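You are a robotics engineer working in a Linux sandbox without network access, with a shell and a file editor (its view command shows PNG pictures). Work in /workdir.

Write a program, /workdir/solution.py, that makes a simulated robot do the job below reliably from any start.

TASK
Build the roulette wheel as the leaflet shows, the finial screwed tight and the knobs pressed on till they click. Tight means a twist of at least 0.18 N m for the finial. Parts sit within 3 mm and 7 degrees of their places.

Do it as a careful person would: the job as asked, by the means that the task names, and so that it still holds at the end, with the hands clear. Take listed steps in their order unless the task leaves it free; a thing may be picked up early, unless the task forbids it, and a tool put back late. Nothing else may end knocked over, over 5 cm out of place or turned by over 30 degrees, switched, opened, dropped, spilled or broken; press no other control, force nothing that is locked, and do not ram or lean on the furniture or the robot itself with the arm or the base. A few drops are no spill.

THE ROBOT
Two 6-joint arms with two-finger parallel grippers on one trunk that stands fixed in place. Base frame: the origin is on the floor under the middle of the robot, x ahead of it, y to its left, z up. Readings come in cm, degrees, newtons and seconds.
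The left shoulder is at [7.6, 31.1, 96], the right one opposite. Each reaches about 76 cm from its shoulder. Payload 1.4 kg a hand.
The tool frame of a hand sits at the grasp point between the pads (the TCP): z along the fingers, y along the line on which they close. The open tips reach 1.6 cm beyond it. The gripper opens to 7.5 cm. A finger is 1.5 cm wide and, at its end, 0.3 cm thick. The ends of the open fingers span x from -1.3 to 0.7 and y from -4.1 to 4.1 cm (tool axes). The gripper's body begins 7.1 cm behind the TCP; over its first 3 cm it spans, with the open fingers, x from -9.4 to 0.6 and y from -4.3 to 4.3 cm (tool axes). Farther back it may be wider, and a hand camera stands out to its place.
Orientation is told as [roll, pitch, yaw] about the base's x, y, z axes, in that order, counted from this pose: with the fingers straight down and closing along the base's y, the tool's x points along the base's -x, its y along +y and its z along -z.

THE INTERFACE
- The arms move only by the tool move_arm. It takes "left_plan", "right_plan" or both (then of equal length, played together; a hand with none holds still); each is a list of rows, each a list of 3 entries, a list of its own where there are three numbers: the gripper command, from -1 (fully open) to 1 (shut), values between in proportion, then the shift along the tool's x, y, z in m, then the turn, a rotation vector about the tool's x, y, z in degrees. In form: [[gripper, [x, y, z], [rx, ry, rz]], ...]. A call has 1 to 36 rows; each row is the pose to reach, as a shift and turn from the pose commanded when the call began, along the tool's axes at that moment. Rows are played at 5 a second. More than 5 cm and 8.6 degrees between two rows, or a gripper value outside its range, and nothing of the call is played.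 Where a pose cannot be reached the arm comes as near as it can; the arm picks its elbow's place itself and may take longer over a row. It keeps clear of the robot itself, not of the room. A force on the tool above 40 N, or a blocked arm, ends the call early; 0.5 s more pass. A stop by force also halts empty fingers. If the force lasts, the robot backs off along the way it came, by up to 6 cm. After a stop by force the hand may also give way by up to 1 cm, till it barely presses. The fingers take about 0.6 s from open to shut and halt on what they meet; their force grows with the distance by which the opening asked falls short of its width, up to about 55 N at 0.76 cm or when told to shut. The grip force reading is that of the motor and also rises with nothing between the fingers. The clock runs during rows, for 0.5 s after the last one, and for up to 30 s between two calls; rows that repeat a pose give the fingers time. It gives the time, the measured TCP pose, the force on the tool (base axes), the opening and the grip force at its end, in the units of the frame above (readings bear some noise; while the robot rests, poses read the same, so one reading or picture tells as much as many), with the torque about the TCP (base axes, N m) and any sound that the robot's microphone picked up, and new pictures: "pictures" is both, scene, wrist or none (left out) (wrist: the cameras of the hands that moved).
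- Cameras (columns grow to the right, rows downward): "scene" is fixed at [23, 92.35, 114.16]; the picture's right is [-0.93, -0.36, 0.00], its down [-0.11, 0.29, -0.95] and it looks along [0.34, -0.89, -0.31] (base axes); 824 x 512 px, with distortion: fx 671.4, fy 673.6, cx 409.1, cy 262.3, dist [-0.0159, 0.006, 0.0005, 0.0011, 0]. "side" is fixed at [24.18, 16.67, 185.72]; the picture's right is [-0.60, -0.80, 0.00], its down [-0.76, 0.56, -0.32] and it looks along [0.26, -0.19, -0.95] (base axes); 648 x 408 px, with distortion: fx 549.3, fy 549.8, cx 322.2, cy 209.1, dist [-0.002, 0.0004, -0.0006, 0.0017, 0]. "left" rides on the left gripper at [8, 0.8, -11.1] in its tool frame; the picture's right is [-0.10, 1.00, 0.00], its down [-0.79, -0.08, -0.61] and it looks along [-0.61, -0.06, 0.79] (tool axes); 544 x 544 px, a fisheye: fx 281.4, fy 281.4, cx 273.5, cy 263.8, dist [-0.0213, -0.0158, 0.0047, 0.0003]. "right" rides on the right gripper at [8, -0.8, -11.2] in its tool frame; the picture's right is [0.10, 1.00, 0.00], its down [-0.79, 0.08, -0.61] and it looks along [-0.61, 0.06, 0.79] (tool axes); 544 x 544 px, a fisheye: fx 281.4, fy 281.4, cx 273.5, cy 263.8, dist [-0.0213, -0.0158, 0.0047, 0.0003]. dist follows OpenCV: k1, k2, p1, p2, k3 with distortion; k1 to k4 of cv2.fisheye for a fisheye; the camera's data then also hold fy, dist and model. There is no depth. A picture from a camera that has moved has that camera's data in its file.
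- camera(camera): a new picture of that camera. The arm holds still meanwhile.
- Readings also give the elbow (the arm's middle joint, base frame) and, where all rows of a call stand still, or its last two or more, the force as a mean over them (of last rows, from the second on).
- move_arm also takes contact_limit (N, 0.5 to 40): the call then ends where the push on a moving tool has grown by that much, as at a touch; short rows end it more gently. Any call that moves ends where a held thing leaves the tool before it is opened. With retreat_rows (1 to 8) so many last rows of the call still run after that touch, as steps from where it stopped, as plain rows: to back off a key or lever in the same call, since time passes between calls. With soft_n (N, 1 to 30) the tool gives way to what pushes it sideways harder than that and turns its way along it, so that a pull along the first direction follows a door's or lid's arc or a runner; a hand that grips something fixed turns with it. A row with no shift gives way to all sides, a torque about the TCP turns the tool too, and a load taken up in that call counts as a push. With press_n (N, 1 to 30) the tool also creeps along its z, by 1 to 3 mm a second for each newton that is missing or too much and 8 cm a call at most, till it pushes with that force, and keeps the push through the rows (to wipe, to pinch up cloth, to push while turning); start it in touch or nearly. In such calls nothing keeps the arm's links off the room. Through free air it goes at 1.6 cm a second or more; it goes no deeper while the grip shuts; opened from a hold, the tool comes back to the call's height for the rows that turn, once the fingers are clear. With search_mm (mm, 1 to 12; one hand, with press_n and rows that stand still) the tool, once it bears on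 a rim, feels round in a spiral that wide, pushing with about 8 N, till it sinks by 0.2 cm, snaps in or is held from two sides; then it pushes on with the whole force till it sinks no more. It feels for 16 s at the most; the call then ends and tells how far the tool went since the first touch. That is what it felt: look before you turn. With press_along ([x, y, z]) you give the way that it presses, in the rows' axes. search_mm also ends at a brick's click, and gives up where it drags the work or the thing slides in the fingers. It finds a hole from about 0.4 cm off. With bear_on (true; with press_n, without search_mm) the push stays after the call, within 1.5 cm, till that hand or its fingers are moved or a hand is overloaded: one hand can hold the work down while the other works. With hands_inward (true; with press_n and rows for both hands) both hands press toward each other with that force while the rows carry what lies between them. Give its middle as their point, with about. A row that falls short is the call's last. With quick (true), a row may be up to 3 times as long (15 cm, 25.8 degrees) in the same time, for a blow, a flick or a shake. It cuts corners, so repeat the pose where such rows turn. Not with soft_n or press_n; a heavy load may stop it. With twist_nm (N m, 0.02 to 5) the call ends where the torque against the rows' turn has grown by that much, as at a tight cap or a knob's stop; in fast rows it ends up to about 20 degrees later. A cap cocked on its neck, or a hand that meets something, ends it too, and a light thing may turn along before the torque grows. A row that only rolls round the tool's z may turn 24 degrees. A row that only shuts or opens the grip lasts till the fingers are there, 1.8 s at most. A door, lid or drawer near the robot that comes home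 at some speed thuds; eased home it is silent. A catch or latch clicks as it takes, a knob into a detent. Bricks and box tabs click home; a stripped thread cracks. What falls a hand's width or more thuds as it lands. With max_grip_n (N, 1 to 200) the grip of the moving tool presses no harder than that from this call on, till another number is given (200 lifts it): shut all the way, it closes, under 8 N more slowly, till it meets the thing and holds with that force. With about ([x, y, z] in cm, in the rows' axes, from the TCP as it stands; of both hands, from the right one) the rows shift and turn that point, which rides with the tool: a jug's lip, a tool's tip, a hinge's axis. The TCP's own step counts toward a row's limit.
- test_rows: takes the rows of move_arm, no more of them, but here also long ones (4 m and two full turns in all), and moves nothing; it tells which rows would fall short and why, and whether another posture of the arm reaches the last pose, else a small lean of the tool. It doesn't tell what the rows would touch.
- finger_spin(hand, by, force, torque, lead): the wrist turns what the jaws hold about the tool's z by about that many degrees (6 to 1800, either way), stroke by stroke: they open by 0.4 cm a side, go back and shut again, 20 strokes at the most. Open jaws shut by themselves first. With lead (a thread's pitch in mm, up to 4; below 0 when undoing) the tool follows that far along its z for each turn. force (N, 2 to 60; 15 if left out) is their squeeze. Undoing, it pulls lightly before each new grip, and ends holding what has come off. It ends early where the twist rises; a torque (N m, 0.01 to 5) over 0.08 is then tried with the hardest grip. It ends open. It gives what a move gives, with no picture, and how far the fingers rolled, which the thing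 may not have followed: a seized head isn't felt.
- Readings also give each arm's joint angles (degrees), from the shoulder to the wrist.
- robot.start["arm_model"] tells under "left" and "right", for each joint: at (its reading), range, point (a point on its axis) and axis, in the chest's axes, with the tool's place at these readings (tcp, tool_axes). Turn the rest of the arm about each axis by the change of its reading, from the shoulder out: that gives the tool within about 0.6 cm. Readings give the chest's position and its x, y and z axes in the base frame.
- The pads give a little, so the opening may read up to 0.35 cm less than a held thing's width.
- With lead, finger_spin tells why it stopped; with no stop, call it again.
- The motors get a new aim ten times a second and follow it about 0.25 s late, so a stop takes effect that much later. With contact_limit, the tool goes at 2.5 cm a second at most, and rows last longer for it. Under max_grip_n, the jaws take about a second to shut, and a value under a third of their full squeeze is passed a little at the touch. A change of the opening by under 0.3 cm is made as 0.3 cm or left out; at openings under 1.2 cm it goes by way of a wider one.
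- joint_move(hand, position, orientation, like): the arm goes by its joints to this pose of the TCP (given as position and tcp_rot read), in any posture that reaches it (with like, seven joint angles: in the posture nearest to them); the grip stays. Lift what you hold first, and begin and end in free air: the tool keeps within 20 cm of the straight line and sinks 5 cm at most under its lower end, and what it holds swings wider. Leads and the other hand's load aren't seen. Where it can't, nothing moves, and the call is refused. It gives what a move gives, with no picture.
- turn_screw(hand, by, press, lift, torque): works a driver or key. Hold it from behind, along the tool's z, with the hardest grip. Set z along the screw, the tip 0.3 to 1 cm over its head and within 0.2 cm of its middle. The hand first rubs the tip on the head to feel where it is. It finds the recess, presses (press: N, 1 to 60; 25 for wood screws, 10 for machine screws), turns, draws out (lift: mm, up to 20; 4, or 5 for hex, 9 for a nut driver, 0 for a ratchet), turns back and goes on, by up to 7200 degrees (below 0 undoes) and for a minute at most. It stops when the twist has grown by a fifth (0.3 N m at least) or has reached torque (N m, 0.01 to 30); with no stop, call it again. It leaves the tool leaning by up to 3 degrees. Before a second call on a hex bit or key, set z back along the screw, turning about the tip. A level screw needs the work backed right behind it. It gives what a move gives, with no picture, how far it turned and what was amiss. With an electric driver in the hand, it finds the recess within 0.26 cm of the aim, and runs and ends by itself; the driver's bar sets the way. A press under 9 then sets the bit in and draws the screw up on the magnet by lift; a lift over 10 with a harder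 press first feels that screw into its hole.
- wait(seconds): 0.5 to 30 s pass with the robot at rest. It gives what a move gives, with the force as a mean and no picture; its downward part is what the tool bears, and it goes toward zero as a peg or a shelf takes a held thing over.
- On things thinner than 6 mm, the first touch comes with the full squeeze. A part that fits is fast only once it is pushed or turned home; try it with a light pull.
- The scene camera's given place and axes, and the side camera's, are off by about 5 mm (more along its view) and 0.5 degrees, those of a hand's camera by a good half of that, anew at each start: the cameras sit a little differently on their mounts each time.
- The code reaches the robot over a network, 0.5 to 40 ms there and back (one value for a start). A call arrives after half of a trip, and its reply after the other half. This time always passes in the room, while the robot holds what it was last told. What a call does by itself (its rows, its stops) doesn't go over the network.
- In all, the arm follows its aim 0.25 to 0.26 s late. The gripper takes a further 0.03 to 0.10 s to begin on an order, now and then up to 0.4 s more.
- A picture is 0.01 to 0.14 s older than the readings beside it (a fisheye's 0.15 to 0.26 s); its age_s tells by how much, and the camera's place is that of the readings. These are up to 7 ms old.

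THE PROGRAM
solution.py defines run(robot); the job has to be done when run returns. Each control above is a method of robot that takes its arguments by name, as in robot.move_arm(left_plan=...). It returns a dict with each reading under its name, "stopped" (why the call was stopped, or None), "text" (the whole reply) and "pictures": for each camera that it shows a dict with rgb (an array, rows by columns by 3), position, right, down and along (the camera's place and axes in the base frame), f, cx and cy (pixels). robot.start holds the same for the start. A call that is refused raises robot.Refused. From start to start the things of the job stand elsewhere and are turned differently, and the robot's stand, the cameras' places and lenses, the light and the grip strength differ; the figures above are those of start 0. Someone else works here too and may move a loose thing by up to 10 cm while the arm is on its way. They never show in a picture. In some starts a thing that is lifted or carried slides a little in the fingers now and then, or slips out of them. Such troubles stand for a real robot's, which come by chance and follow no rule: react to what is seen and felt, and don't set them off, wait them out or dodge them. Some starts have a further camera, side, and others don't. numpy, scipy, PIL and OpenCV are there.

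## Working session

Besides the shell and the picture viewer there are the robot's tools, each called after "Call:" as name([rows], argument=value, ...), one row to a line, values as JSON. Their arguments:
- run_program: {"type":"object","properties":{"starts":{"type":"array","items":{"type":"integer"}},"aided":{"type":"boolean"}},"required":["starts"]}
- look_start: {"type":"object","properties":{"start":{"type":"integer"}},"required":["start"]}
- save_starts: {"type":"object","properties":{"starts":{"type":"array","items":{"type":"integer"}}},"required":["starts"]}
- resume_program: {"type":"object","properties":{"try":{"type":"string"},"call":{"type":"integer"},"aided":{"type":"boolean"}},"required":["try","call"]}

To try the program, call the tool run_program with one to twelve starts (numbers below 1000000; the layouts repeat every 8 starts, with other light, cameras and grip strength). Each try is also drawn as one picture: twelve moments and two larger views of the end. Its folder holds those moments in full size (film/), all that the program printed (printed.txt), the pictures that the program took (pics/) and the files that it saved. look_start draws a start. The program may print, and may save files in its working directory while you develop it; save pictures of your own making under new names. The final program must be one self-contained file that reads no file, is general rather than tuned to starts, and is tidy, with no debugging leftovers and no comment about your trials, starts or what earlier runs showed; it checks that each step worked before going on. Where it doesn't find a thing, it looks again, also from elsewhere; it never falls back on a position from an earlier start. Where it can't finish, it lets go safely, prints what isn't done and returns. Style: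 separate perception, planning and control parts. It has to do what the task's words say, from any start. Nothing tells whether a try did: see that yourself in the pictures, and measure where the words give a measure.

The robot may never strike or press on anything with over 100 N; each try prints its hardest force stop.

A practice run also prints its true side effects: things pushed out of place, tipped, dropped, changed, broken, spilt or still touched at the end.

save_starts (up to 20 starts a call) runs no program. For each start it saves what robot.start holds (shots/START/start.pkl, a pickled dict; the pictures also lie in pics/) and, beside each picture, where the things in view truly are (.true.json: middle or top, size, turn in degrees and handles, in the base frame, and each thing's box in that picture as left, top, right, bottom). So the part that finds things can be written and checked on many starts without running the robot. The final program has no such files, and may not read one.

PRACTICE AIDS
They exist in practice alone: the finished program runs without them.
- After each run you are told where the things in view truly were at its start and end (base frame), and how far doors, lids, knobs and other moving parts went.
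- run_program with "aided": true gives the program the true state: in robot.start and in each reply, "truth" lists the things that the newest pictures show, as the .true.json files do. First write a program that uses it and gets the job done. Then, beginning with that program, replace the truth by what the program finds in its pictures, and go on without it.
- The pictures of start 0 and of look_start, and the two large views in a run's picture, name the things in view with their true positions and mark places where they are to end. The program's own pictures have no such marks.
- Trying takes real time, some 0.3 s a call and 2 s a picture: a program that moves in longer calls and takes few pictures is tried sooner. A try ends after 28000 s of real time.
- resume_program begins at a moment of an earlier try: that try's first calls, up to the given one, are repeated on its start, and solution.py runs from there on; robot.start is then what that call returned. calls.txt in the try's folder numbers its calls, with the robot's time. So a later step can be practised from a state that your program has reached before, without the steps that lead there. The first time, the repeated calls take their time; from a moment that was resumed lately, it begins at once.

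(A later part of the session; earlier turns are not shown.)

```bash
cd /workdir; cat src/52_* src/53_* src/55_*
```

```text
# ---- how to hold a part, and by which arm ----------------------------------------------

LEANS = np.array([10, 5, 15, 0, 20, 25, -5, 30, -10, 35, -15, 40, -20, 45, -25, 50, -30, 55]) * DEG
FALLEN_LEANS = np.array([53, 50, 56, 40, 70, 85, 100, 120, 135, -45, -60, -75, -90, -105, -120]) * DEG
FAIR_COST, KNOB_PUSH = 6.0, 20.0


def grasp_pose(kind, place, yaw, lean):
    """The hand round a part that stands upright at a place."""
    along = 0.3 * np.clip(lean / (30 * DEG), -1, 1)
    axes = hand_axes(yaw, lean)
    height = kind.tip_height + (FINGER_FRONT - abs(along)) * abs(math.sin(lean))
    return frame(place[:3, 3] + height * UP - axes @ (along, 0, FINGER_TIP), axes)


def lean_cost(lean):
    return (abs(lean - 10 * DEG) / (20 * DEG)) ** 1.5


@dataclass(eq=False)
class Hold:
    """The pose of a hand in the axes of a part that it grips across some width."""
    pose: np.ndarray
    width: float

    @property
    def opening(self):
        return self.width + 1.4

    def turned(self, angle):
        return Hold(upright((0, 0, 0), angle) @ self.pose, self.width)


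@lru_cache(maxsize=None)
def usual_holds(kind):
    return [Hold(grasp_pose(kind, np.eye(4), 0, lean), kind.width) for lean in LEANS]


@lru_cache(maxsize=None)
def fallen_holds(kind):
    """Holds round the waist of a part that lies on its side; a deflector may also be taken by its ends."""
    ways = [(0, kind.width)] + [(90 * DEG, np.ptp(DEFLECTOR.corners[:, 0]))] * (kind is A_DEFLECTOR)
    holds = []
    for (yaw, width), lean in itertools.product(ways, FALLEN_LEANS):
        depth = np.clip((kind.width / 2 - 0.12 - FINGER_FRONT * abs(math.cos(lean))) / abs(math.sin(lean)), 0.1, 0.5)
        axes = hand_axes(yaw, lean)
        holds.append(Hold(frame(kind.waist * UP + (depth - FINGER_TIP) * axes[:, 2], axes), width))
    return holds


@dataclass
class Grasp:
    """How an arm holds a part at one place."""
    arm: "Arm"
    thing: Thing
    hold: Hold
    cost: float = np.inf

    @property
    def pose(self):
        return self.thing.pose @ self.hold.pose


class Reach:
    """One arm's best grasp with each hold, at a part that is to be taken or a place that is to get one."""

    def __init__(self, world, arm, thing, margin=0.5):
        self.arm, self.thing, self.kind, self.known = arm, thing, thing.kind, {}
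        self.space = Space(world, arm, thing, without=[thing], margin=margin)
        self.present = thing in world.things
        self.seat = not self.present and thing.root is world.bowl

    def __getitem__(self, hold):
        if hold not in self.known:
            grasps = [Grasp(self.arm, self.thing, hold.turned(turn)) for turn in self.turns(hold)]
            for grasp in grasps:
                grasp.cost = self.posture_cost(grasp.pose)
            grasps = sorted((grasp for grasp in grasps if grasp.cost < np.inf), key=lambda grasp: grasp.cost)
            self.known[hold] = next(filter(self.is_clear, grasps), Grasp(self.arm, self.thing, hold))
        return self.known[hold]

    def turns(self, hold):
        """By how much a hold may be turned about the part's axis."""
        thing = self.thing
        if self.kind is A_DEFLECTOR and (self.present or thing.on or thing.fallen):
            return 0, math.pi
        if thing.fallen and tilt_of(thing.pose) < 170 * DEG:
            yaws = heading(thing.pose[2, :3]) + np.array([0, math.pi])
        elif self.kind is A_CROSS and self.present:
            yaws = np.arange(45, 360, 90) * DEG
        else:
            yaws = heading(localise(thing.pose, 2 * thing.point - self.arm.model.base)) + np.arange(-120, 121, 15) * DEG
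        return yaws - hand_yaw(hold.pose)

    def best(self, count=1):
        """The cheapest grasps at an upright part."""
        grasps = []
        for hold in usual_holds(self.kind):
            if len(grasps) < count or lean_cost(hand_lean(hold.pose)) < grasps[count - 1].cost:
                grasps = sorted(grasps + [self[hold]], key=lambda grasp: grasp.cost)
        return [grasp for grasp in grasps[:count] if grasp.cost < np.inf]

    def posture_cost(self, pose):
        model, point = self.arm.model, self.thing.point
        joints = self.space.joints(pose, 3 * DEG) if abs(pose[2, 1]) < 0.4 and pose[2, 2] < -0.4 else None
        if joints is None:
            return np.inf
        play = np.minimum(joints - JOINT_LOW, JOINT_HIGH - joints) / np.array([10, 10, 35, 8, 15, 15]) / DEG
        cost = lean_cost(hand_lean(pose)) + 0.3 * joints[5] ** 2 + 2 * np.square(np.maximum(0, 1 - play)).sum()
        cost += (max(0, -joints[2] - 30 * DEG) / (20 * DEG)) ** 2
        cost += 3 * behind_plate(model, raised(pose, 3), point + self.kind.tip_height * UP)
        cost += 1.5 * max(0, 1.8 - plate_gap(tool_pose(model.base, joints)))
        if self.seat and self.kind is A_KNOB:
            strength = model.strength(pose, point)
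            cost += max(0, 28 - strength) / 4 if strength > KNOB_PUSH else np.inf
        return cost

    def is_clear(self, grasp):
        pose, opening = grasp.pose, grasp.hold.opening
        if self.space.room(pose, opening) < 0:
            return False
        above = raised(pose, self.kind.entry + 1) if self.seat else self.space.highest(pose, 2)
        _, aside, _ = localise(pose, above[:3, 3])
        return (above[2, 3] > pose[2, 3] + 1.3 and abs(aside) < 0.35 + 2 * abs(pose[2, 1])
                and self.space.room(above, opening, reserve=2 * DEG) >= 0)


def behind_plate(model, hand, point):
    return PLATE.cuts(point[None], carry(hand, model.mount[:3, 3]), 1.2)[0]


@dataclass
class Carry:
    take: Grasp = None
    put: Grasp = None
    cost: float = np.inf


def cheapest(options, default=Carry()):
    return min((option for option in options if option.cost < np.inf), key=lambda option: option.cost, default=default)


def direct_carry(source, target, holds):
    best = Carry()
    for hold in holds:
        least = 0 if source.thing.fallen else 2 * lean_cost(hand_lean(hold.pose))
        if least < best.cost and source[hold].cost < best.cost:
            best = cheapest([best, Carry(source[hold], target[hold], source[hold].cost + target[hold].cost)])
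    return best


def bare_places(world, kind, arms, near, count, room_wanted=5.0):
    """Places on the bare table where a part can stand for a while, well within the reach of some arms."""
    table, radius = world.table, kind.shape.corners[:, :2].max() + 1.5
    bare = table.top & (table.bare | table.under(BOWL, world.bowl.pose, 2))
    free = cv2.distanceTransform(bare.astype(np.uint8), cv2.DIST_L2, 3) * table.PACE
    points = table.points[::8, ::8][free[::8, ::8] > radius]
    room = np.min([thing.kind.shape.distance(localise(thing.pose, points + 0.5 * UP)) for thing in world.things], axis=0)
    room = np.minimum(room, points[:, 0] - 20) - radius
    points, room = points[room > 0.5], room[room > 0.5]
    costs = sum(np.square(np.linalg.norm(points - arm.model.base, axis=1) - 47) for arm in arms) / 40
    costs += np.linalg.norm(points - near, axis=1) / 20 + np.maximum(0, room_wanted - room)
    chosen = []
    for point in points[np.argsort(costs)]:
        if len(chosen) < count and all(length(point - other) > 5 for other in chosen):
            chosen.append(point)
    return [Thing(kind, upright(point)) for point in chosen]


def staged_carry(world, source, target):
    """The first leg of a carry by way of the table, where the part is gripped anew or changes hands."""
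    takes, puts, best = source.best(4), target.best(3), Carry()
    arms = source.arm, target.arm
    for place in bare_places(world, source.kind, arms, target.thing.point, 5) if takes and puts else ():
        there, again = (Reach(world, arm, place) for arm in arms)
        first = cheapest(Carry(take, there[take.hold], take.cost + 0.3 * there[take.hold].cost) for take in takes)
        onward = min(put.cost + again[put.hold].cost for put in puts)
        best = cheapest([best, Carry(first.take, first.put, first.cost + onward + 2.5)])
    return best


def plan_carry(world, arms, kind, margin):
    """How to bring a loose, upright part of a kind to a seat, or at least nearer to one."""
    sources = [Reach(world, arm, part, margin) for arm in arms for part in world.loose(kind) if not part.fallen]
    targets = [Reach(world, arm, seat, margin) for arm in arms for seat in world.open_seats(kind)]
    sources, targets = ([reach for reach in group if reach.best()] for group in (sources, targets))
    each = [cheapest(direct_carry(source, target, usual_holds(kind)) for source in sources if source.arm is target.arm)
            for target in targets]
    fair = [item for item in each if item.cost < FAIR_COST]
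    if fair:
        return max(fair, key=lambda item: item.put.cost) if kind is A_DEFLECTOR else cheapest(fair)
    if not sources or not targets or any(source.thing.on for source in sources):
        return cheapest(each)
    source, target = (min(group, key=lambda reach: reach.best()[0].cost) for group in (sources, targets))
    return cheapest(each + [staged_carry(world, source, target)])


def plan_righting(world, arms, part):
    """How to stand a fallen part up on the table, or else lay it down where that can be done."""
    kind, holds, in_two = part.kind, fallen_holds(part.kind), []
    sources = [Reach(world, arm, part, -0.05) for arm in arms]
    pairs = [(source, Reach(world, source.arm, place)) for source in sources
             if any(source[hold].cost < np.inf for hold in holds)
             for place in bare_places(world, kind, [source.arm], part.point, 8, 9.0)]
    at_once = cheapest(direct_carry(source, standing, holds) for source, standing in pairs)
    if at_once.cost < 3 * FAIR_COST:
        return at_once
    for (source, standing), yaw in itertools.product(pairs, np.arange(0, 360, 30) * DEG):
        lying = Reach(world, source.arm, Thing(kind, kind.resting(standing.thing.point, rot_z(yaw) @ kind.falls[0])))
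        second = direct_carry(lying, standing, holds)
        if second.cost < 3 * FAIR_COST:
            first = direct_carry(source, lying, holds)
            in_two.append(Carry(first.take, first.put, first.cost + 2 * second.cost))
    return cheapest(in_two, at_once)


def plan_put(world, arm, places):
    """Where an arm can put the part that it holds: the best of some places, or None."""
    hold = Hold(inverse(arm.grip.pose), arm.grip.width)
    return cheapest((Reach(world, arm, place, 0.2)[hold] for place in places), None)
# ---- moving the bowl -------------------------------------------------------------------

RIM_OPENING, WORKING_REACH, HELPING_REACH, CLEAR_OF_PLATE = 4.5, 52.5, 69.0, 25.5


def rim_pose(bowl, bearing, way):
    """The hand astride the bowl's rim at a bearing, facing one way or the other along it."""
    axes = rotation(19 * DEG * np.cross(UP, direction(bearing))) @ hand_axes(bearing + way * 90 * DEG)
    return frame(bowl[:3, 3] + 14.1 * direction(bearing) + 4.4 * UP - axes @ (0, 0, FINGER_TIP), axes)


@dataclass
class Shift:
    """An arm takes the rim at a bearing and brings the bowl to a goal."""
    arm: "Arm"
    bearing: float
    way: int
    goal: np.ndarray


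def slots_awkwardness(arm, seats):
    """For a pose of the bowl: how many of some slots would be too far or too near for an arm, and by how much."""
    def awkwardness(bowl):
        total = 0.0
        for seat in seats:
            pose = bowl @ seat.place
            out = min(length((pose[:3, 3] - hand_axes(yaw_of(pose) + turn, 22 * DEG) @ HAND_OFFSET - arm.model.base)[:2])
                      for turn in (0, math.pi))
            excess = max(0, out - 47, CLEAR_OF_PLATE - pose[0, 3])
            total += min(excess, 1) + 0.1 * excess
        return total
    return awkwardness


def middle_awkwardness(worker):
    """For a pose of the bowl: how much too far its middle would be for a working arm and for its helper."""
    def awkwardness(bowl):
        near, far = (length((bowl[:3, 3] - arm.model.base)[:2]) for arm in (worker, worker.other))
        return max(0, near - WORKING_REACH + 3) + 0.7 * max(0, far - HELPING_REACH + 6)
    return awkwardness


def middle_is_handy(world, arms):
    near, far = sorted(length((world.bowl.point - arm.model.base)[:2]) for arm in arms)
    return near < WORKING_REACH and far < HELPING_REACH


def bowl_places(world):
    """Where the bowl can be slid to in a straight line, staying on the table and clear of all else."""
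    steps = np.array([(x, y, 0) for x in np.arange(-12, 12.1, 1) for y in np.arange(-12, 12.1, 1) if x * x + y * y < 150])
    ways = world.bowl.point + steps[:, None] * np.array([0, 0.35, 0.7, 1])[:, None]
    others = [thing for thing in world.things if thing.root is not world.bowl]
    rooms = [thing.kind.shape.distance(localise(thing.pose, ways + 0.5 * UP)) - 15.2 - (3 if thing.kind.width else 2)
             for thing in others] + [ways[..., 0] - 32.5]
    clear = np.all([room >= np.minimum(0, room[:, :1] - 0.1) for room in rooms], axis=(0, 2))
    ring = ring_edge(14.0, 0, 4)[:, :3]
    return ways[clear & (world.table.carries(ways[:, -1:] + ring).all(axis=1) | ~steps.any(axis=1)), -1]


def plan_shift(world, arms, awkwardness, turns):
    """One stroke on the rim that makes the bowl's pose as little awkward as can be; None if none helps."""
    start = world.bowl.pose
    goals = [(awkwardness(goal) + 0.08 * apart(goal, start) + 0.1 * abs(turn), goal)
             for place in bowl_places(world) for turn in turns for goal in [upright(place, yaw_of(start) + turn)]]
    goals = sorted((item for item in goals if item[0] < awkwardness(start) - 0.3), key=lambda item: item[0])
    holds = []
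    for arm in arms:
        before, during = (Space(world, arm, world.bowl, without) for without in ([world.bowl], world.wheel))
        for bearing, way in itertools.product(np.arange(0, 360, 7.5) * DEG, (-1, 1)):
            pose = rim_pose(start, bearing, way)
            if min(before.room(raised(pose, rise), RIM_OPENING, reserve=4 * DEG) for rise in (0, 3)) > 0.15:
                holds.append((during, bearing, way, inverse(start) @ pose))
    for _, goal in goals[:600]:
        found = []
        for space, bearing, way, hold in holds:
            if joints_for(space.model.base, goal @ hold) is not None:
                path = [pose @ hold for pose in line_between(start, goal, 4, 20 * DEG)][::-1] + [raised(goal @ hold, 3)]
                if all(space.room(pose, RIM_OPENING, reserve=4 * DEG) > 0.8 for pose in path):
                    joints = np.array([space.joints(pose) for pose in (path[0], start @ hold)])
                    found.append((np.minimum(joints - JOINT_LOW, JOINT_HIGH - joints).min(), Shift(space.arm, bearing, way, goal)))
        if found:
            return max(found, key=lambda item: item[0])[1]
    return None


# ---- turning the finial ----------------------------------------------------------------

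@dataclass
class Stroke:
    """A clockwise turn of a hand round the finial, from the yaw first down to last."""
    arm: "Arm"
    lean: float
    first: float
    last: float

    @property
    def span(self):
        return self.first - self.last


def free_yaws(world, arm, finial, lean):
    """The longest run of yaws, from high to low, at which an arm can hold the finial."""
    space, runs = Space(world, arm, finial, without=[finial]), [[]]
    for yaw in heading(finial.point - arm.model.base) + np.arange(100, -101, -10) * DEG:
        pose = grasp_pose(A_FINIAL, finial.pose, yaw, lean)
        if space.room(pose, A_FINIAL.opening, reserve=4 * DEG) > 0.1 and space.joints(raised(pose, 2.5), 2 * DEG) is not None:
            runs[-1].append(yaw)
        else:
            runs.append([])
    return max(runs, key=len)


def plan_stroke(world, arms, finial, wanted):
    """The stroke that comes nearest to a wanted span, with the hand as upright as may be."""
    found = []
    for arm, lean in itertools.product(arms, LEANS[:8]):
        yaws = free_yaws(world, arm, finial, lean)
        if len(yaws) > 2:
            span, middle = min(wanted, yaws[0] - yaws[-1]), (yaws[0] + yaws[-1]) / 2
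            far = length((finial.point - arm.model.base)[:2])
            found.append((span / wanted - 0.25 * lean_cost(lean) - 0.01 * far,
                          Stroke(arm, lean, middle + span / 2, middle - span / 2)))
    if not found:
        raise Trouble("no arm can turn the finial")
    return max(found, key=lambda item: item[0])[1]


def plan_spin(world, arms):
    """How far to spin the rotor clockwise so that an empty pin faces the nearer arm; 0 if there is no need."""
    arm = min(arms, key=lambda arm: length(world.bowl.point - arm.model.base))
    seats = world.open_seats(A_KNOB)
    if any(grasp.cost < 2 for seat in seats for grasp in Reach(world, arm, seat).best()):
        return 0.0
    facing = heading(arm.model.base - world.bowl.point)
    angle = min((heading(seat.point - world.bowl.point) - facing + 25 * DEG) % (2 * math.pi) for seat in seats) - 25 * DEG
    return angle if angle > 25 * DEG else 0.0


def rotor_tipped(rotor, toward, angle=ROTOR_PLAY):
    """How the rotor and all on it move when it is pressed down at a point off its middle."""
    out = direction(heading(toward - rotor.point))
    pivot = rotor.point + ROTOR_PIVOT * out
    return frame(pivot, rotation(angle * np.cross(UP, out))) @ frame(-pivot)


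@dataclass
class Brake:
    """The helper's shut finger tips on a point of the rotor's rim, and the stroke that clears them."""
    pose: np.ndarray
    point: np.ndarray
    strength: float
    stroke: Stroke


def plan_brakes(world, stroke, finial):
    """Ways for the other hand to hold the rotor still while the finial is tightened, the best first."""
    worker, helper, rotor, span = stroke.arm, stroke.arm.other, finial.on, 5
    space = Space(world, helper, rotor)
    yaws = free_yaws(world, worker, finial, stroke.lean)
    span = min(span, len(yaws) - 1)
    sweep = [body_balls(worker.model, worker.model.joints(grasp_pose(A_FINIAL, finial.pose, yaw, stroke.lean)), OPEN)
             for yaw in yaws]
    tips = np.array([(x, y, FINGER_TIP) for x in (finger_slant(FINGER_TIP), FINGER_FRONT) for y in (-0.33, 0.33)])
    found = []
    for swing, roll, lean in itertools.product((0, -25, 25, -50, 50), (-90, -45, 0, 45, 90), range(5, 46, 5)):
        point = rotor.point + 8 * direction(heading(helper.model.base - rotor.point) + swing * DEG) + 1.35 * UP
        axes = hand_axes(heading(point - helper.model.base), lean * DEG) @ rot_z(roll * DEG)
        pose = frame(point - axes @ tips[np.argsort(tips @ axes[2])[:2]].mean(axis=0), axes)
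        if min(space.room(raised(pose, rise), 0, reserve=3.5 * DEG) for rise in (0.7, 3)) > 0.4:
            balls = body_balls(helper.model, helper.model.joints(pose), OPEN)
            gaps = [ball_gap(balls, other) for other in sweep]
            gap, first = max((min(min(gaps[k:k + span + 1]), 4) - 0.01 * abs(2 * k + span + 1 - len(yaws)), k)
                             for k in range(len(yaws) - span))
            if gap > 0.8:
                strength = helper.model.strength(pose, point)
                found.append((min(strength, 14) + 0.8 * gap - 0.02 * lean,
                              Brake(pose, point, strength, Stroke(worker, stroke.lean, yaws[first], yaws[first + span]))))
                note("brake", swing, roll, lean, gap, strength, found[-1][0]) if found[-1][0] >= max(f[0] for f in found) else 0
    return [brake for _, brake in sorted(found, key=lambda item: -item[0])]
# ---- where to look from ----------------------------------------------------------------

def polar_pose(base, swing, reach, height, yaw=0.0, lean=0.0):
    """A hand pose by its bearing and distance from an arm's base; yaw counts from that bearing."""
    return frame(base + reach * direction(swing) + height * UP, hand_axes(swing + yaw, lean))


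def parking_pose(base, lean):
    return polar_pose(base, np.sign(base[1]) * 40 * DEG, 27 + max(0, 30 * lean), 3, 0, lean)


def survey_poses(base, attempt):
    """High poses from which one hand's camera sees its half of the table; other ones at each attempt."""
    inward, aside = -np.sign(base[1]), (0, 12, -12)[attempt % 3]
    return [polar_pose(base, inward * (swing + aside) * DEG, reach, height, inward * (yaw - 2 * aside) * DEG, lean * DEG)
            for swing, reach, height, yaw, lean in
            ((-40, 32, 2, 0, 3), (-5, 42, 4, 0, 15), (0, 25, 0, 0, 0), (38, 42, 2, -10, 12), (48, 32, 0, -45, 0))]


def calibration_poses(space, bowl, count):
    """Postures, as unlike each other as can be, from which the camera sees much of the bowl."""
    base, random = space.model.base, np.random.default_rng(0)
    ring = carry(bowl, [slot[:3, 3] for slot in SLOTS])
    far = length((bowl[:3, 3] - base)[:2])
    view, found = View(space.model.lens, None), []
    for _ in range(1500):
        pose = polar_pose(base, heading(bowl[:3, 3] - base) + random.uniform(-0.8, 0.8), random.uniform(20, min(far + 6, 60)),
                          bowl[2, 3] - base[2] + random.uniform(16, 25), random.uniform(-1.2, 1.2), random.uniform(-0.2, 0.8))
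        view.pose, view.blockers = pose @ space.model.mount, [(fingers(OPEN), pose, 0), (PLATE, np.eye(4), 0)]
        distance = length(view.eye - bowl[:3, 3])
        if distance < 46 and view.eye[2] - bowl[2, 3] > 0.55 * distance and view.shows(ring).sum() >= 6:
            if space.room(pose, OPEN, reserve=8 * DEG) > 2.5:
                found.append((distance, pose))
    found = [pose for _, pose in sorted(found, key=lambda item: item[0])[:max(20, len(found) // 2)]]
    joints = np.array([space.model.joints(pose) for pose in found]).reshape(-1, 6) * (1, 1.5, 1.5, 1, 1.3, 0.6)
    chosen = [0] if found else []
    while 0 < len(chosen) < min(count, len(found)):
        chosen.append(np.linalg.norm(joints[:, None] - joints[chosen], axis=2).min(axis=1).argmax())
    return sorted((found[k] for k in chosen), key=hand_yaw)


def close_poses(space, thing, count):
    """Poses from which the camera sees a thing from nearby, from unlike directions."""
    random, view, found = np.random.default_rng(0), View(space.model.lens, None), []
    corners = carry(thing.pose, thing.kind.shape.corners)
    for _ in range(1500):
        yaw = heading(thing.point - space.model.base) + random.uniform(-1.9, 1.9)
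        place = thing.point + random.uniform((-7, -7, 3), (7, 7, 8)) + thing.kind.height * UP
        pose = frame(place, hand_axes(yaw, random.uniform(-0.4, 0.9)))
        view.pose, view.blockers = pose @ space.model.mount, [(fingers(OPEN), pose, 0.5), (PLATE, np.eye(4), 1.2)]
        if len(found) < 60 and space.joints(pose, 4 * DEG) is not None and view.shows(corners).mean() > 0.95:
            if space.room(pose, OPEN) > 1.2:
                found.append((view.eye - thing.point, pose))
    found = sorted(found, key=lambda item: length(item[0]))[:30]
    sights, chosen = unit(np.array([sight for sight, _ in found]).reshape(-1, 3)), [0] if found else []
    while 0 < len(chosen) < min(count, len(found)):
        chosen.append(np.linalg.norm(sights[:, None] - sights[chosen], axis=2).min(axis=1).argmax())
    return [found[k][1] for k in chosen]
```

```bash
cd /workdir; cat src/60_* src/70_* src/80_*
```

```text
# ======================================================================================
# Control
# ======================================================================================

SHAKE = np.array([0.6, 1.7, -1.5, 0.9, 0.6, 0.5]) * DEG
SCATTER = np.array([0.25, 0.25, 0.6, 1 * DEG, 1 * DEG, 1 * DEG])


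class Dropped(Trouble):
    """A part has left the fingers."""


def reading_of(reply, side):
    turn = Rotation.from_euler("xyz", reply[side + "_tcp_rot"], degrees=True).as_matrix()
    return frame(reply[side + "_position"], turn @ HAND_DOWN)


def camera_of(picture):
    left, _, right = np.linalg.svd(np.array([picture["right"], picture["down"], picture["along"]], float).T)
    return frame(picture["position"], left @ right)


def quiver(aims, first, last):
    """Adds to rows of joint angles a to-and-fro whose strength runs from first to last."""
    strengths = np.linspace(first, last, len(aims))
    return [aim + SHAKE * strength * (-1) ** k for k, (aim, strength) in enumerate(zip(aims, strengths))]


def off_plate(reading):
    """An aim, moved ahead or up just so far that the robot does not hold the hand back from its plate."""
    moves = (shifted(reading, step * way) for step in np.arange(0, 3, 0.1) for way in (AHEAD, UP))
    return next((moved for moved in moves if plate_gap(moved) > 0.3), reading)


class Link:
    """The robot, its newest readings, and the sounds that it has picked up."""

    def __init__(self, robot):
        self.robot, self.reply, self.sounds = robot, robot.start, ""

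    def move(self, side, rows):
        try:
            self.reply = self.robot.move_arm(**{side + "_plan": rows})
        except self.robot.Refused as refusal:
            raise Trouble(f"the robot refused a move: {refusal}") from None
        self.sounds += f"{self.reply.get('heard') or ''}"
        return self.reply["stopped"] or ("out of reach" if "out of reach" in self.reply["text"] else None)

    def picture(self, side):
        return self.robot.camera(camera=side)["pictures"][side]


class Arm:
    """Moves one hand to true poses. Friction in the joints is shaken out by a fading quiver."""

    def __init__(self, link, side):
        self.link, self.side, self.other = link, side, None
        self.aim = reading_of(link.reply, side)
        base = np.array(link.reply["chest position"], float) + (6, 30 if side == "left" else -30, 0)
        picture = link.reply["pictures"][side]
        self.model = ArmModel(base, inverse(self.aim) @ camera_of(picture), picture)
        self.opening, self.grip, self.parked = OPEN, None, False
        self.lag = np.zeros(6)

    @property
    def joints(self):
        return joints_for(self.model.base, reading_of(self.link.reply, self.side))

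    @property
    def hand(self):
        return self.model.hand(self.joints)

    @property
    def gap(self):
        return self.link.reply[self.side + "_finger_gap"]

    @property
    def twist(self):
        """The torque that resists a clockwise turn about the vertical."""
        return self.link.reply[self.side + "_ft_torque"][2]

    def aim_for(self, pose, force=0 * UP, point=None):
        """The joint angles to aim at for the hand to be at a pose, bearing its load and pushing on a point."""
        joints = self.model.joints(nudged(pose, self.lag))
        joints = self.model.joints(pose) if joints is None else joints
        if joints is None:
            raise Trouble("a place is out of reach")
        push = self.model.strain(joints, force, pose[:3, 3] if point is None else point) if force.any() else 0
        return joints + self.burden(joints) + push

    def burden(self, joints):
        """The give of the joints under what the hand holds."""
        if not self.grip:
            return 0
        return self.model.strain(joints, self.grip.kind.weight * UP, (self.model.hand(joints) @ self.grip.pose)[:3, 3])

    def play(self, aims):
        """Plays rows of joint angles."""
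        poses, self.parked = [self.aim], False
        for joints in aims:
            poses += line_between(poses[-1], off_plate(tool_pose(self.model.base, joints)), 4.9, 8.4 * DEG)
        for first in range(1, len(poses), 36):
            batch = poses[first:first + 36]
            steps = [inverse(self.aim) @ pose for pose in batch]
            stop = self.link.move(self.side, [[1 - 2 * self.opening / OPEN, (step[:3, 3] / 100).tolist(),
                                               (rotation_vector(step[:3, :3]) / DEG).tolist()] for step in steps])
            self.aim = reading_of(self.link.reply, self.side) if stop else batch[-1]
            if self.grip and self.gap < 0.4 * self.grip.kind.gap:
                name, self.grip = self.grip.kind.name, None
                raise Dropped(f"the {name} slipped out of the fingers")
            if stop:
                raise Trouble(f"the {self.side} arm was stopped: {stop}")

    def follow(self, path, speed):
        """Runs along a dense path at so many cm a row, starting and ending gently."""
        self.play(self.paced(path, speed) + [self.aim_for(path[-1])])

    def paced(self, path, speed):
        aims = np.array([joints_for(self.model.base, self.aim)] + [self.aim_for(pose) for pose in path])
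        steps = [step_between(a, b) for a, b in zip([self.hand] + path, path)]
        rows = np.cumsum([0] + [max(length(step[:3]) / speed, length(step[3:]) / (7.5 * DEG), 1e-6) for step in steps])
        count = math.ceil(rows[-1]) + 1
        paces = np.minimum(1, 0.5 * np.minimum(np.arange(1, count + 1), np.arange(count, 0, -1)))
        times = np.cumsum(paces) / paces.sum() * rows[-1]
        return list(np.array([np.interp(times, rows, column) for column in aims.T]).T)

    def settle(self, pose, level=0.15, height=0.15):
        """Brings the hand, in free air, to a nearby pose within some limits, and learns how it trails its aim."""
        for _ in range(6):
            self.play(self.paced(line_between(self.hand, pose), 1.5) + quiver([self.aim_for(pose)] * 10, 1.0, 0.0))
            miss = step_between(self.hand, pose)
            note("settle", self.side, self.grip and self.grip.kind.name, self.joints[2] / DEG, miss[:3], self.lag[:3], quiet=True)
            self.lag = np.clip(self.lag + miss - 0.7 * np.clip(miss, -SCATTER, SCATTER), -3 * SCATTER, 3 * SCATTER)
            if length(miss[:2]) < level and abs(miss[2]) < height:
                break

    def feel(self, path, push, point):
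        """Goes along a path with a quiver, pushing down on a point with a force that grows to push."""
        forces = np.minimum(np.arange(1, len(path) + 1) / 4, 1) * push
        aims = [self.aim_for(pose, -force * UP, point) for pose, force in zip(path, forces)]
        self.play(quiver(aims, 0.8, 0.6) + quiver(aims[-1:] * 5, 0.5, 0.0))

    def press(self, pose, force, point):
        """Stays at a pose while pushing on a point with a force."""
        aim = self.aim_for(pose, force, point)
        self.play(list(np.linspace(joints_for(self.model.base, self.aim), aim, 4))[1:] + quiver([aim] * 4, 0.4, 0.0))

    def relax(self):
        """Stops pushing on anything."""
        self.play(list(np.linspace(joints_for(self.model.base, self.aim), self.joints + self.burden(self.joints), 4))[1:])

        self.opening = opening
        self.play([joints_for(self.model.base, self.aim)] * 2)

    def shoot(self):
        load = (self.grip.kind.shape, self.grip.pose) if self.grip else None
        return Shot(self.model, self.link.picture(self.side), self.joints, self.gap, load)
class Cell:
    """The two arms, how they get about, and how they look round."""

    def __init__(self, robot):
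        self.link, self.world = Link(robot), World()
        self.arms = [Arm(self.link, side) for side in SIDES]
        self.arms[0].other, self.arms[1].other = self.arms[::-1]
        self.surveys = 0

    def travel(self, arm, pose, floor=0.0):
        space, arm.lag = Space(self.world, arm, floor=floor, margin=0.3), 0.3 * arm.lag
        path = space.route(arm.hand, pose, max(arm.gap, arm.opening), arm.grip)
        arm.follow(path, 3.0 if arm.grip else 4.5)

    def go(self, arm, pose, opening=None, floor=0.0, within=0.6):
        """Brings a hand to a pose, with the other arm out of the way, and opens it there as wanted."""
        self.park(arm.other, floor)
        self.travel(arm, pose, floor)
        arm.opening = arm.opening if opening is None else opening
        arm.settle(pose, within, within)

    def park(self, arm, floor=0.0):
        if not arm.parked:
            lean = np.clip(hand_lean(arm.hand) if arm.grip else 0, 5 * DEG, 40 * DEG)
            self.travel(arm, parking_pose(arm.model.base, lean), floor)
            arm.parked = True

    def rise(self, arm, height):
        arm.settle(Space(self.world, arm).highest(arm.hand, height), 0.6, 0.6)

    def shots_from(self, arm, poses, floor=0.0):
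        """Takes a picture at each of some poses that the hand can get to."""
        for pose, opening in zip(poses, itertools.cycle((OPEN, 5.5, 3.5))):
            try:
                self.go(arm, pose, opening, floor, within=np.inf)
            except Trouble as trouble:
                note("no shot", trouble)
                continue
            yield arm.shoot()

    def overview(self):
        self.surveys += 1
        return [shot for arm in self.arms if not arm.grip
                for shot in self.shots_from(arm, survey_poses(arm.model.base, self.surveys - 1))]

    def survey(self):
        """Looks over the table with both hands and learns the arms' errors from the bowl."""
        for arm in sorted(self.arms, key=lambda arm: abs(arm.hand[1, 3])):
            self.park(arm)
        shots, sightings = [], []
        while not sightings:
            if self.surveys == 3:
                raise Trouble("the bowl is nowhere to be seen")
            shots = self.overview()
            for arm in self.arms:
                arm.model.sight_fingers([shot for shot in shots if shot.model is arm.model])
            sightings = list(filter(None, map(sight_bowl, shots)))
        self.learn(shots, sightings)
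        for arm in self.arms:
            poses = calibration_poses(Space(self.world, arm, floor=11), self.world.bowl.pose, 6)
            for shot in self.shots_from(arm, poses, floor=11):
                shots.append(shot)
                sightings += filter(None, [sight_bowl(shot, self.world.bowl.pose)])
        if self.learn(shots, sightings) > 1:
            self.world.take_stock(self.overview())

    def learn(self, shots, sightings):
        """Sets up the arms' models and the world anew; gives the number of places where the bowl has stood."""
        result, world = calibrate_allowing_a_move(sightings), self.world
        for model, errors in result.errors.items():
            model.errors = errors
        world.bowl = Thing(A_BOWL, result.bowls[-1])
        world.height, world.things = world.bowl.point[2], [world.bowl]
        note("learn", len(sightings), result.cost, np.round(result.misfits, 1), world.bowl.point, yaw_of(world.bowl.pose) / DEG, len(result.bowls))
        for arm in self.arms:
            arm.model.cloth = cloth_colour([shot.view() for shot in shots if shot.model is arm.model], world.bowl.pose)
        world.take_stock(shots)
        return len(result.bowls)

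    def find_bowl(self, shots):
        """Takes the bowl's pose from the first of some shots that shows it well; gives False if none does."""
        bowl = self.world.bowl
        for shot in shots:
            sighting = sight_bowl(shot, bowl.pose, self.world.filled(A_DEFLECTOR))
            if sighting and length(sighting.bowl[:3, 3] - carry(shot.view().hand, shot.model.mount[:3, 3])) < 48:
                note("bowl", step_between(bowl.pose, sighting.bowl) / np.repeat([1, DEG], 3))
                bowl.place = upright((*sighting.bowl[:2, 3], self.world.height), yaw_of(sighting.bowl))
                return True
        return False

    def seek_bowl(self):
        """Looks for the bowl from above its last place, with a free hand, and then from farther off."""
        for arm in sorted(self.arms, key=lambda arm: length(self.world.bowl.point - arm.model.base)):
            if not arm.grip:
                poses = calibration_poses(Space(self.world, arm, floor=13), self.world.bowl.pose, 3)
                if self.find_bowl(self.shots_from(arm, poses + survey_poses(arm.model.base, 0), floor=13)):
                    return
        raise Trouble("the bowl is nowhere to be seen")
class Fitter:
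    """Takes parts and puts them down or into their seats, checking each step."""

    RUBS = ((0.1, 0.3, 1.0), (0.3, 0.5, 1.0), (0.5, 0.7, 1.0), (0.7, 0.2, 2.0), (0.3, 0.9, 3.0))
    PROBES = ((0.07, 0), (0.22, 0), (-0.1, 0), (0.07, 0.17), (0.07, -0.17))

    def __init__(self, cell):
        self.cell, self.world = cell, cell.world

    def look(self, arm, *trackers, yaws=(0.0,)):
        """Takes a picture, and finds in it what the hand holds and the tracked things."""
        shot = arm.shoot()
        if arm.grip:
            if not arm.grip.update(shot.view(past_load=False)):
                raise Trouble(f"the {arm.grip.kind.name} sits askew in the fingers")
            shot.load = (arm.grip.kind.shape, arm.grip.pose)
        view = shot.view()
        for tracker in trackers:
            if not tracker.update(view, yaws):
                raise Missing(tracker.thing, shot)
            tracker.thing.found_at(tracker.pose)
        return view

    def approach(self, grasp):
        """Brings the open hand round a loose part, looking as it comes down."""
        arm, part = grasp.arm, grasp.thing
        space = Space(self.world, arm, part, without=[part], margin=0)
        tracker = Tracker(self.world, part, spread(0.7, 0.3, (3 if part.fallen else 0.4) * DEG, 4 * DEG))
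        if behind_plate(arm.model, raised(grasp.pose, 3), part.point):
            for pose in close_poses(Space(self.world, arm), part, 2):
                self.cell.go(arm, pose, OPEN)
                self.look(arm, tracker)
        self.cell.go(arm, space.highest(grasp.pose, 5), grasp.hold.opening)
        if part.on:
            view = self.look(arm, Tracker(self.world, part.on, tracker.doubt))
            self.world.check_tray(view, part)
            tracker = Tracker(self.world, part, spread(0.2, 0.15, 0.6 * DEG, 3 * DEG))
            if not tracker.update(view):
                raise Missing(part)
            part.found_at(tracker.pose)
        else:
            self.look(arm, tracker)
        if not tracker.sightings:
            raise Missing(part)
        arm.settle(space.highest(grasp.pose, min(part.kind.height - part.kind.tip_height, 2) + 0.5), 0.25, 0.4)
        self.look(arm, tracker)
        arm.settle(grasp.pose)
        self.look(arm, tracker)

    def take(self, grasp):
        """Closes the hand on a loose part and lifts it; a grip that is not as it should be is taken anew."""
        arm, part, kind, hold = grasp.arm, grasp.thing, grasp.thing.kind, grasp.hold
        for allowed in (0.3, 0.4, 0.6):
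            self.approach(grasp)
            arm.set_grip(0)
            note("closed", kind.name, arm.gap, step_between(grasp.pose, arm.hand)[:3])
            if abs(arm.gap - kind.gap + kind.width - hold.width) < 0.3 and abs(arm.hand[2, 3] - grasp.pose[2, 3]) < allowed:
                break
            arm.set_grip(hold.opening)
        else:
            self.cell.rise(arm, 3)
            raise Missing(part)
        held = inverse(arm.hand) @ part.pose
        held[1, 3] = 0
        self.world.things.remove(part)
        arm.grip = Grip(kind, hold.width, held, held, part)
        self.cell.rise(arm, 2)
        self.look(arm)

    def let_go(self, arm, thing):
        """Opens the hand, leaving a thing behind, and draws back a little."""
        opening, arm.grip = arm.grip.width + 1.4, None
        self.world.things.append(thing)
        arm.relax()
        arm.set_grip(opening)
        self.cell.rise(arm, min(thing.kind.height - thing.kind.tip_height, 2) + 1)

    @staticmethod
    def hand_for(grasp, place):
        """The hand's pose that has its part, as it truly sits in the fingers, at a place."""
        hold = inverse(grasp.arm.grip.pose)
        turn = wrapped(hand_yaw(grasp.hold.pose) - hand_yaw(hold))
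        if grasp.thing.kind is A_DEFLECTOR and grasp.thing.on:
            turn = round(turn / math.pi) * math.pi
        return place @ upright((0, 0, 0), turn) @ hold

    def put(self, grasp):
        if grasp.thing.on is None:
            self.set_down(grasp)
        else:
            self.seat(grasp)

    def set_down(self, grasp):
        """Puts the held part on the table."""
        arm, place = grasp.arm, grasp.thing
        self.cell.go(arm, raised(self.hand_for(grasp, place.pose), 2))
        arm.grip.update(arm.shoot().view(past_load=False))
        pose = self.hand_for(grasp, place.pose)
        arm.settle(raised(pose, 0.9), 0.2, 0.3)
        arm.feel(line_between(raised(pose, 0.9), raised(pose, -0.6), 0.17), 0, place.point)
        left_at = arm.hand @ arm.grip.pose
        note("set down", place.kind.name, step_between(place.pose, left_at)[:3], tilt_of(left_at) / DEG)
        self.let_go(arm, Thing(place.kind, left_at if place.fallen else upright(left_at[:3, 3], yaw_of(left_at))))

    def seat(self, grasp):
        """Lowers the held part into its seat, lets go, and sees that it sits there."""
        arm, seat, kind = grasp.arm, grasp.thing, grasp.thing.kind
        spins = np.array([0, -8, 8, -16, 16] if kind is A_KNOB else [0]) * DEG
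        tracker = Tracker(self.world, seat.on, spread(0.5, 0.3, 0.4 * DEG, (4 if kind is A_KNOB else 2) * DEG))

        def hand():
            mouth = tracker.pose @ raised(seat.place, kind.entry)
            return self.hand_for(grasp, upright(mouth[:3, 3] - kind.entry * UP, yaw_of(mouth)))

        self.cell.go(arm, Space(self.world, arm).highest(hand(), kind.entry + (3.3 if kind is A_DEFLECTOR else 2.2)))
        self.look(arm, tracker, yaws=spins)
        for ahead, aside in self.PROBES if kind is A_KNOB else [(0, 0)]:
            arm.settle(raised(hand(), kind.entry + 0.7), 0.15, 0.3)
            self.look(arm, tracker, yaws=spins)
            pose = self.enter(arm, shifted(hand(), rot_z(hand_yaw(hand())) @ (ahead, aside, 0)), kind)
            if pose is not None:
                break
            tracker.doubt = tracker.doubt + spread(0.05, 0.05, 0.2 * DEG, 4 * DEG)
        else:
            raise Trouble(f"the {kind.name} does not go into its seat")
        if kind is A_KNOB:
            self.click_on(arm, pose, seat)
        elif kind is A_FINIAL:
            self.start_thread(arm, pose, seat)
        yaw = yaw_of(arm.hand @ arm.grip.pose) - yaw_of(seat.on.pose)
        part = Thing(kind, seat.place if kind is A_DEFLECTOR else upright(seat.place[:3, 3], yaw), seat.on)
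        self.let_go(arm, part)
        self.confirm(arm, part, tracker)

    def enter(self, arm, pose, kind):
        """Feels the held part down to a pose; where it stands on a rim or jams, it is rubbed round till it sinks.

        Gives the pose at which it went in, or None.
        """
        point, rubs = (pose @ arm.grip.pose)[:3, 3], list(self.RUBS[:1] if kind is A_KNOB else self.RUBS)
        arm.settle(raised(pose, kind.entry + 0.45), 0.1, 0.3)
        arm.feel(line_between(raised(pose, kind.entry + 0.45), raised(pose, kind.entry - 0.5), 0.12), 0, point)
        before = np.inf
        while (height := arm.hand[2, 3] - pose[2, 3]) > 0.27:
            note("enter", kind.name, height, arm.hand[:2, 3] - pose[:2, 3], len(rubs))
            if height < kind.entry - 0.6:
                pose = shifted(pose, (arm.hand[:3, 3] - pose[:3, 3]) * (1, 1, 0))
            if height < min(before - 0.25, kind.entry - 0.3):
                arm.feel(line_between(raised(pose, height), raised(pose, max(height - 1.5, -0.1)), 0.17), 1.0, point)
            elif rubs:
                first, last, push = rubs.pop(0)
                arm.feel(spiral(raised(pose, height - 0.2), first, last), push, point)
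            elif height < (0.35 if kind is A_KNOB else 0.5):
                break
            else:
                return None
            before = height
        note("entered", kind.name, height, arm.hand[:2, 3] - pose[:2, 3], len(rubs))
        return shifted(pose, (arm.hand[:3, 3] - pose[:3, 3]) * (1, 1, 0))

    def click_on(self, arm, pose, seat):
        """Presses the held knob on till it clicks, going with the rotor as that tips."""
        link, rotor = self.cell.link, seat.on.on
        strength, link.sounds = arm.model.strength(pose, seat.point), ""
        for force, share in zip((3, 6, 9, 13, 16, 19, 22, 25), (0, 0.45, 1, 1, 1, 1, 1, 1)):
            if "snap" not in link.sounds and force < strength + 3:
                tipped = rotor_tipped(rotor, seat.point, share * ROTOR_PLAY)
                arm.press(tipped @ pose, -min(force, strength) * tipped[:3, 2], carry(tipped, seat.point))
                note("press", force, strength, step_between(pose, arm.hand) / np.repeat([1, DEG], 3), link.sounds)
        arm.press(tipped @ pose, -3 * UP, seat.point)
        arm.press(pose, 0 * UP, seat.point)
        if "snap" not in link.sounds:
            raise Trouble("a knob does not click on")

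    def start_thread(self, arm, pose, seat):
        """Gives the finial its first part of a turn before it is let go."""
        space = Space(self.world, arm, seat)
        poses = [swung(raised(pose, -0.35), seat.point, -turn * DEG) for turn in range(6, 121, 6)]
        poses = list(itertools.takewhile(lambda pose: space.room(raised(pose, 0.35), 3.8, reserve=4 * DEG) > 0, poses))
        arm.play([arm.aim_for(pose) for pose in poses + poses[-1:] * 2])

    def confirm(self, arm, part, tracker):
        """Sees that a part that has been let go sits in its seat; if not, it counts as loose."""
        view = arm.shoot().view()
        tracker.doubt = tracker.doubt + spread(0.1, 0.1, 0.3 * DEG, (4 if part.kind is A_KNOB else 0.5) * DEG)
        tracker.update(view)
        expected = tracker.pose @ part.place
        match = locate(view, part.kind.shape, expected, spread(0.1, 0.3, 3 * DEG, 3 * DEG), self.world.blockers(part))
        step = step_between(expected, match.pose)
        note("confirm", part.kind.name, match.score, match.share, step / np.repeat([1, DEG], 3))
        if match.score < 0.65 or length(step[:3]) > 0.4 or length(step[3:5]) > 7 * DEG:
            note("NOT SEATED")
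```

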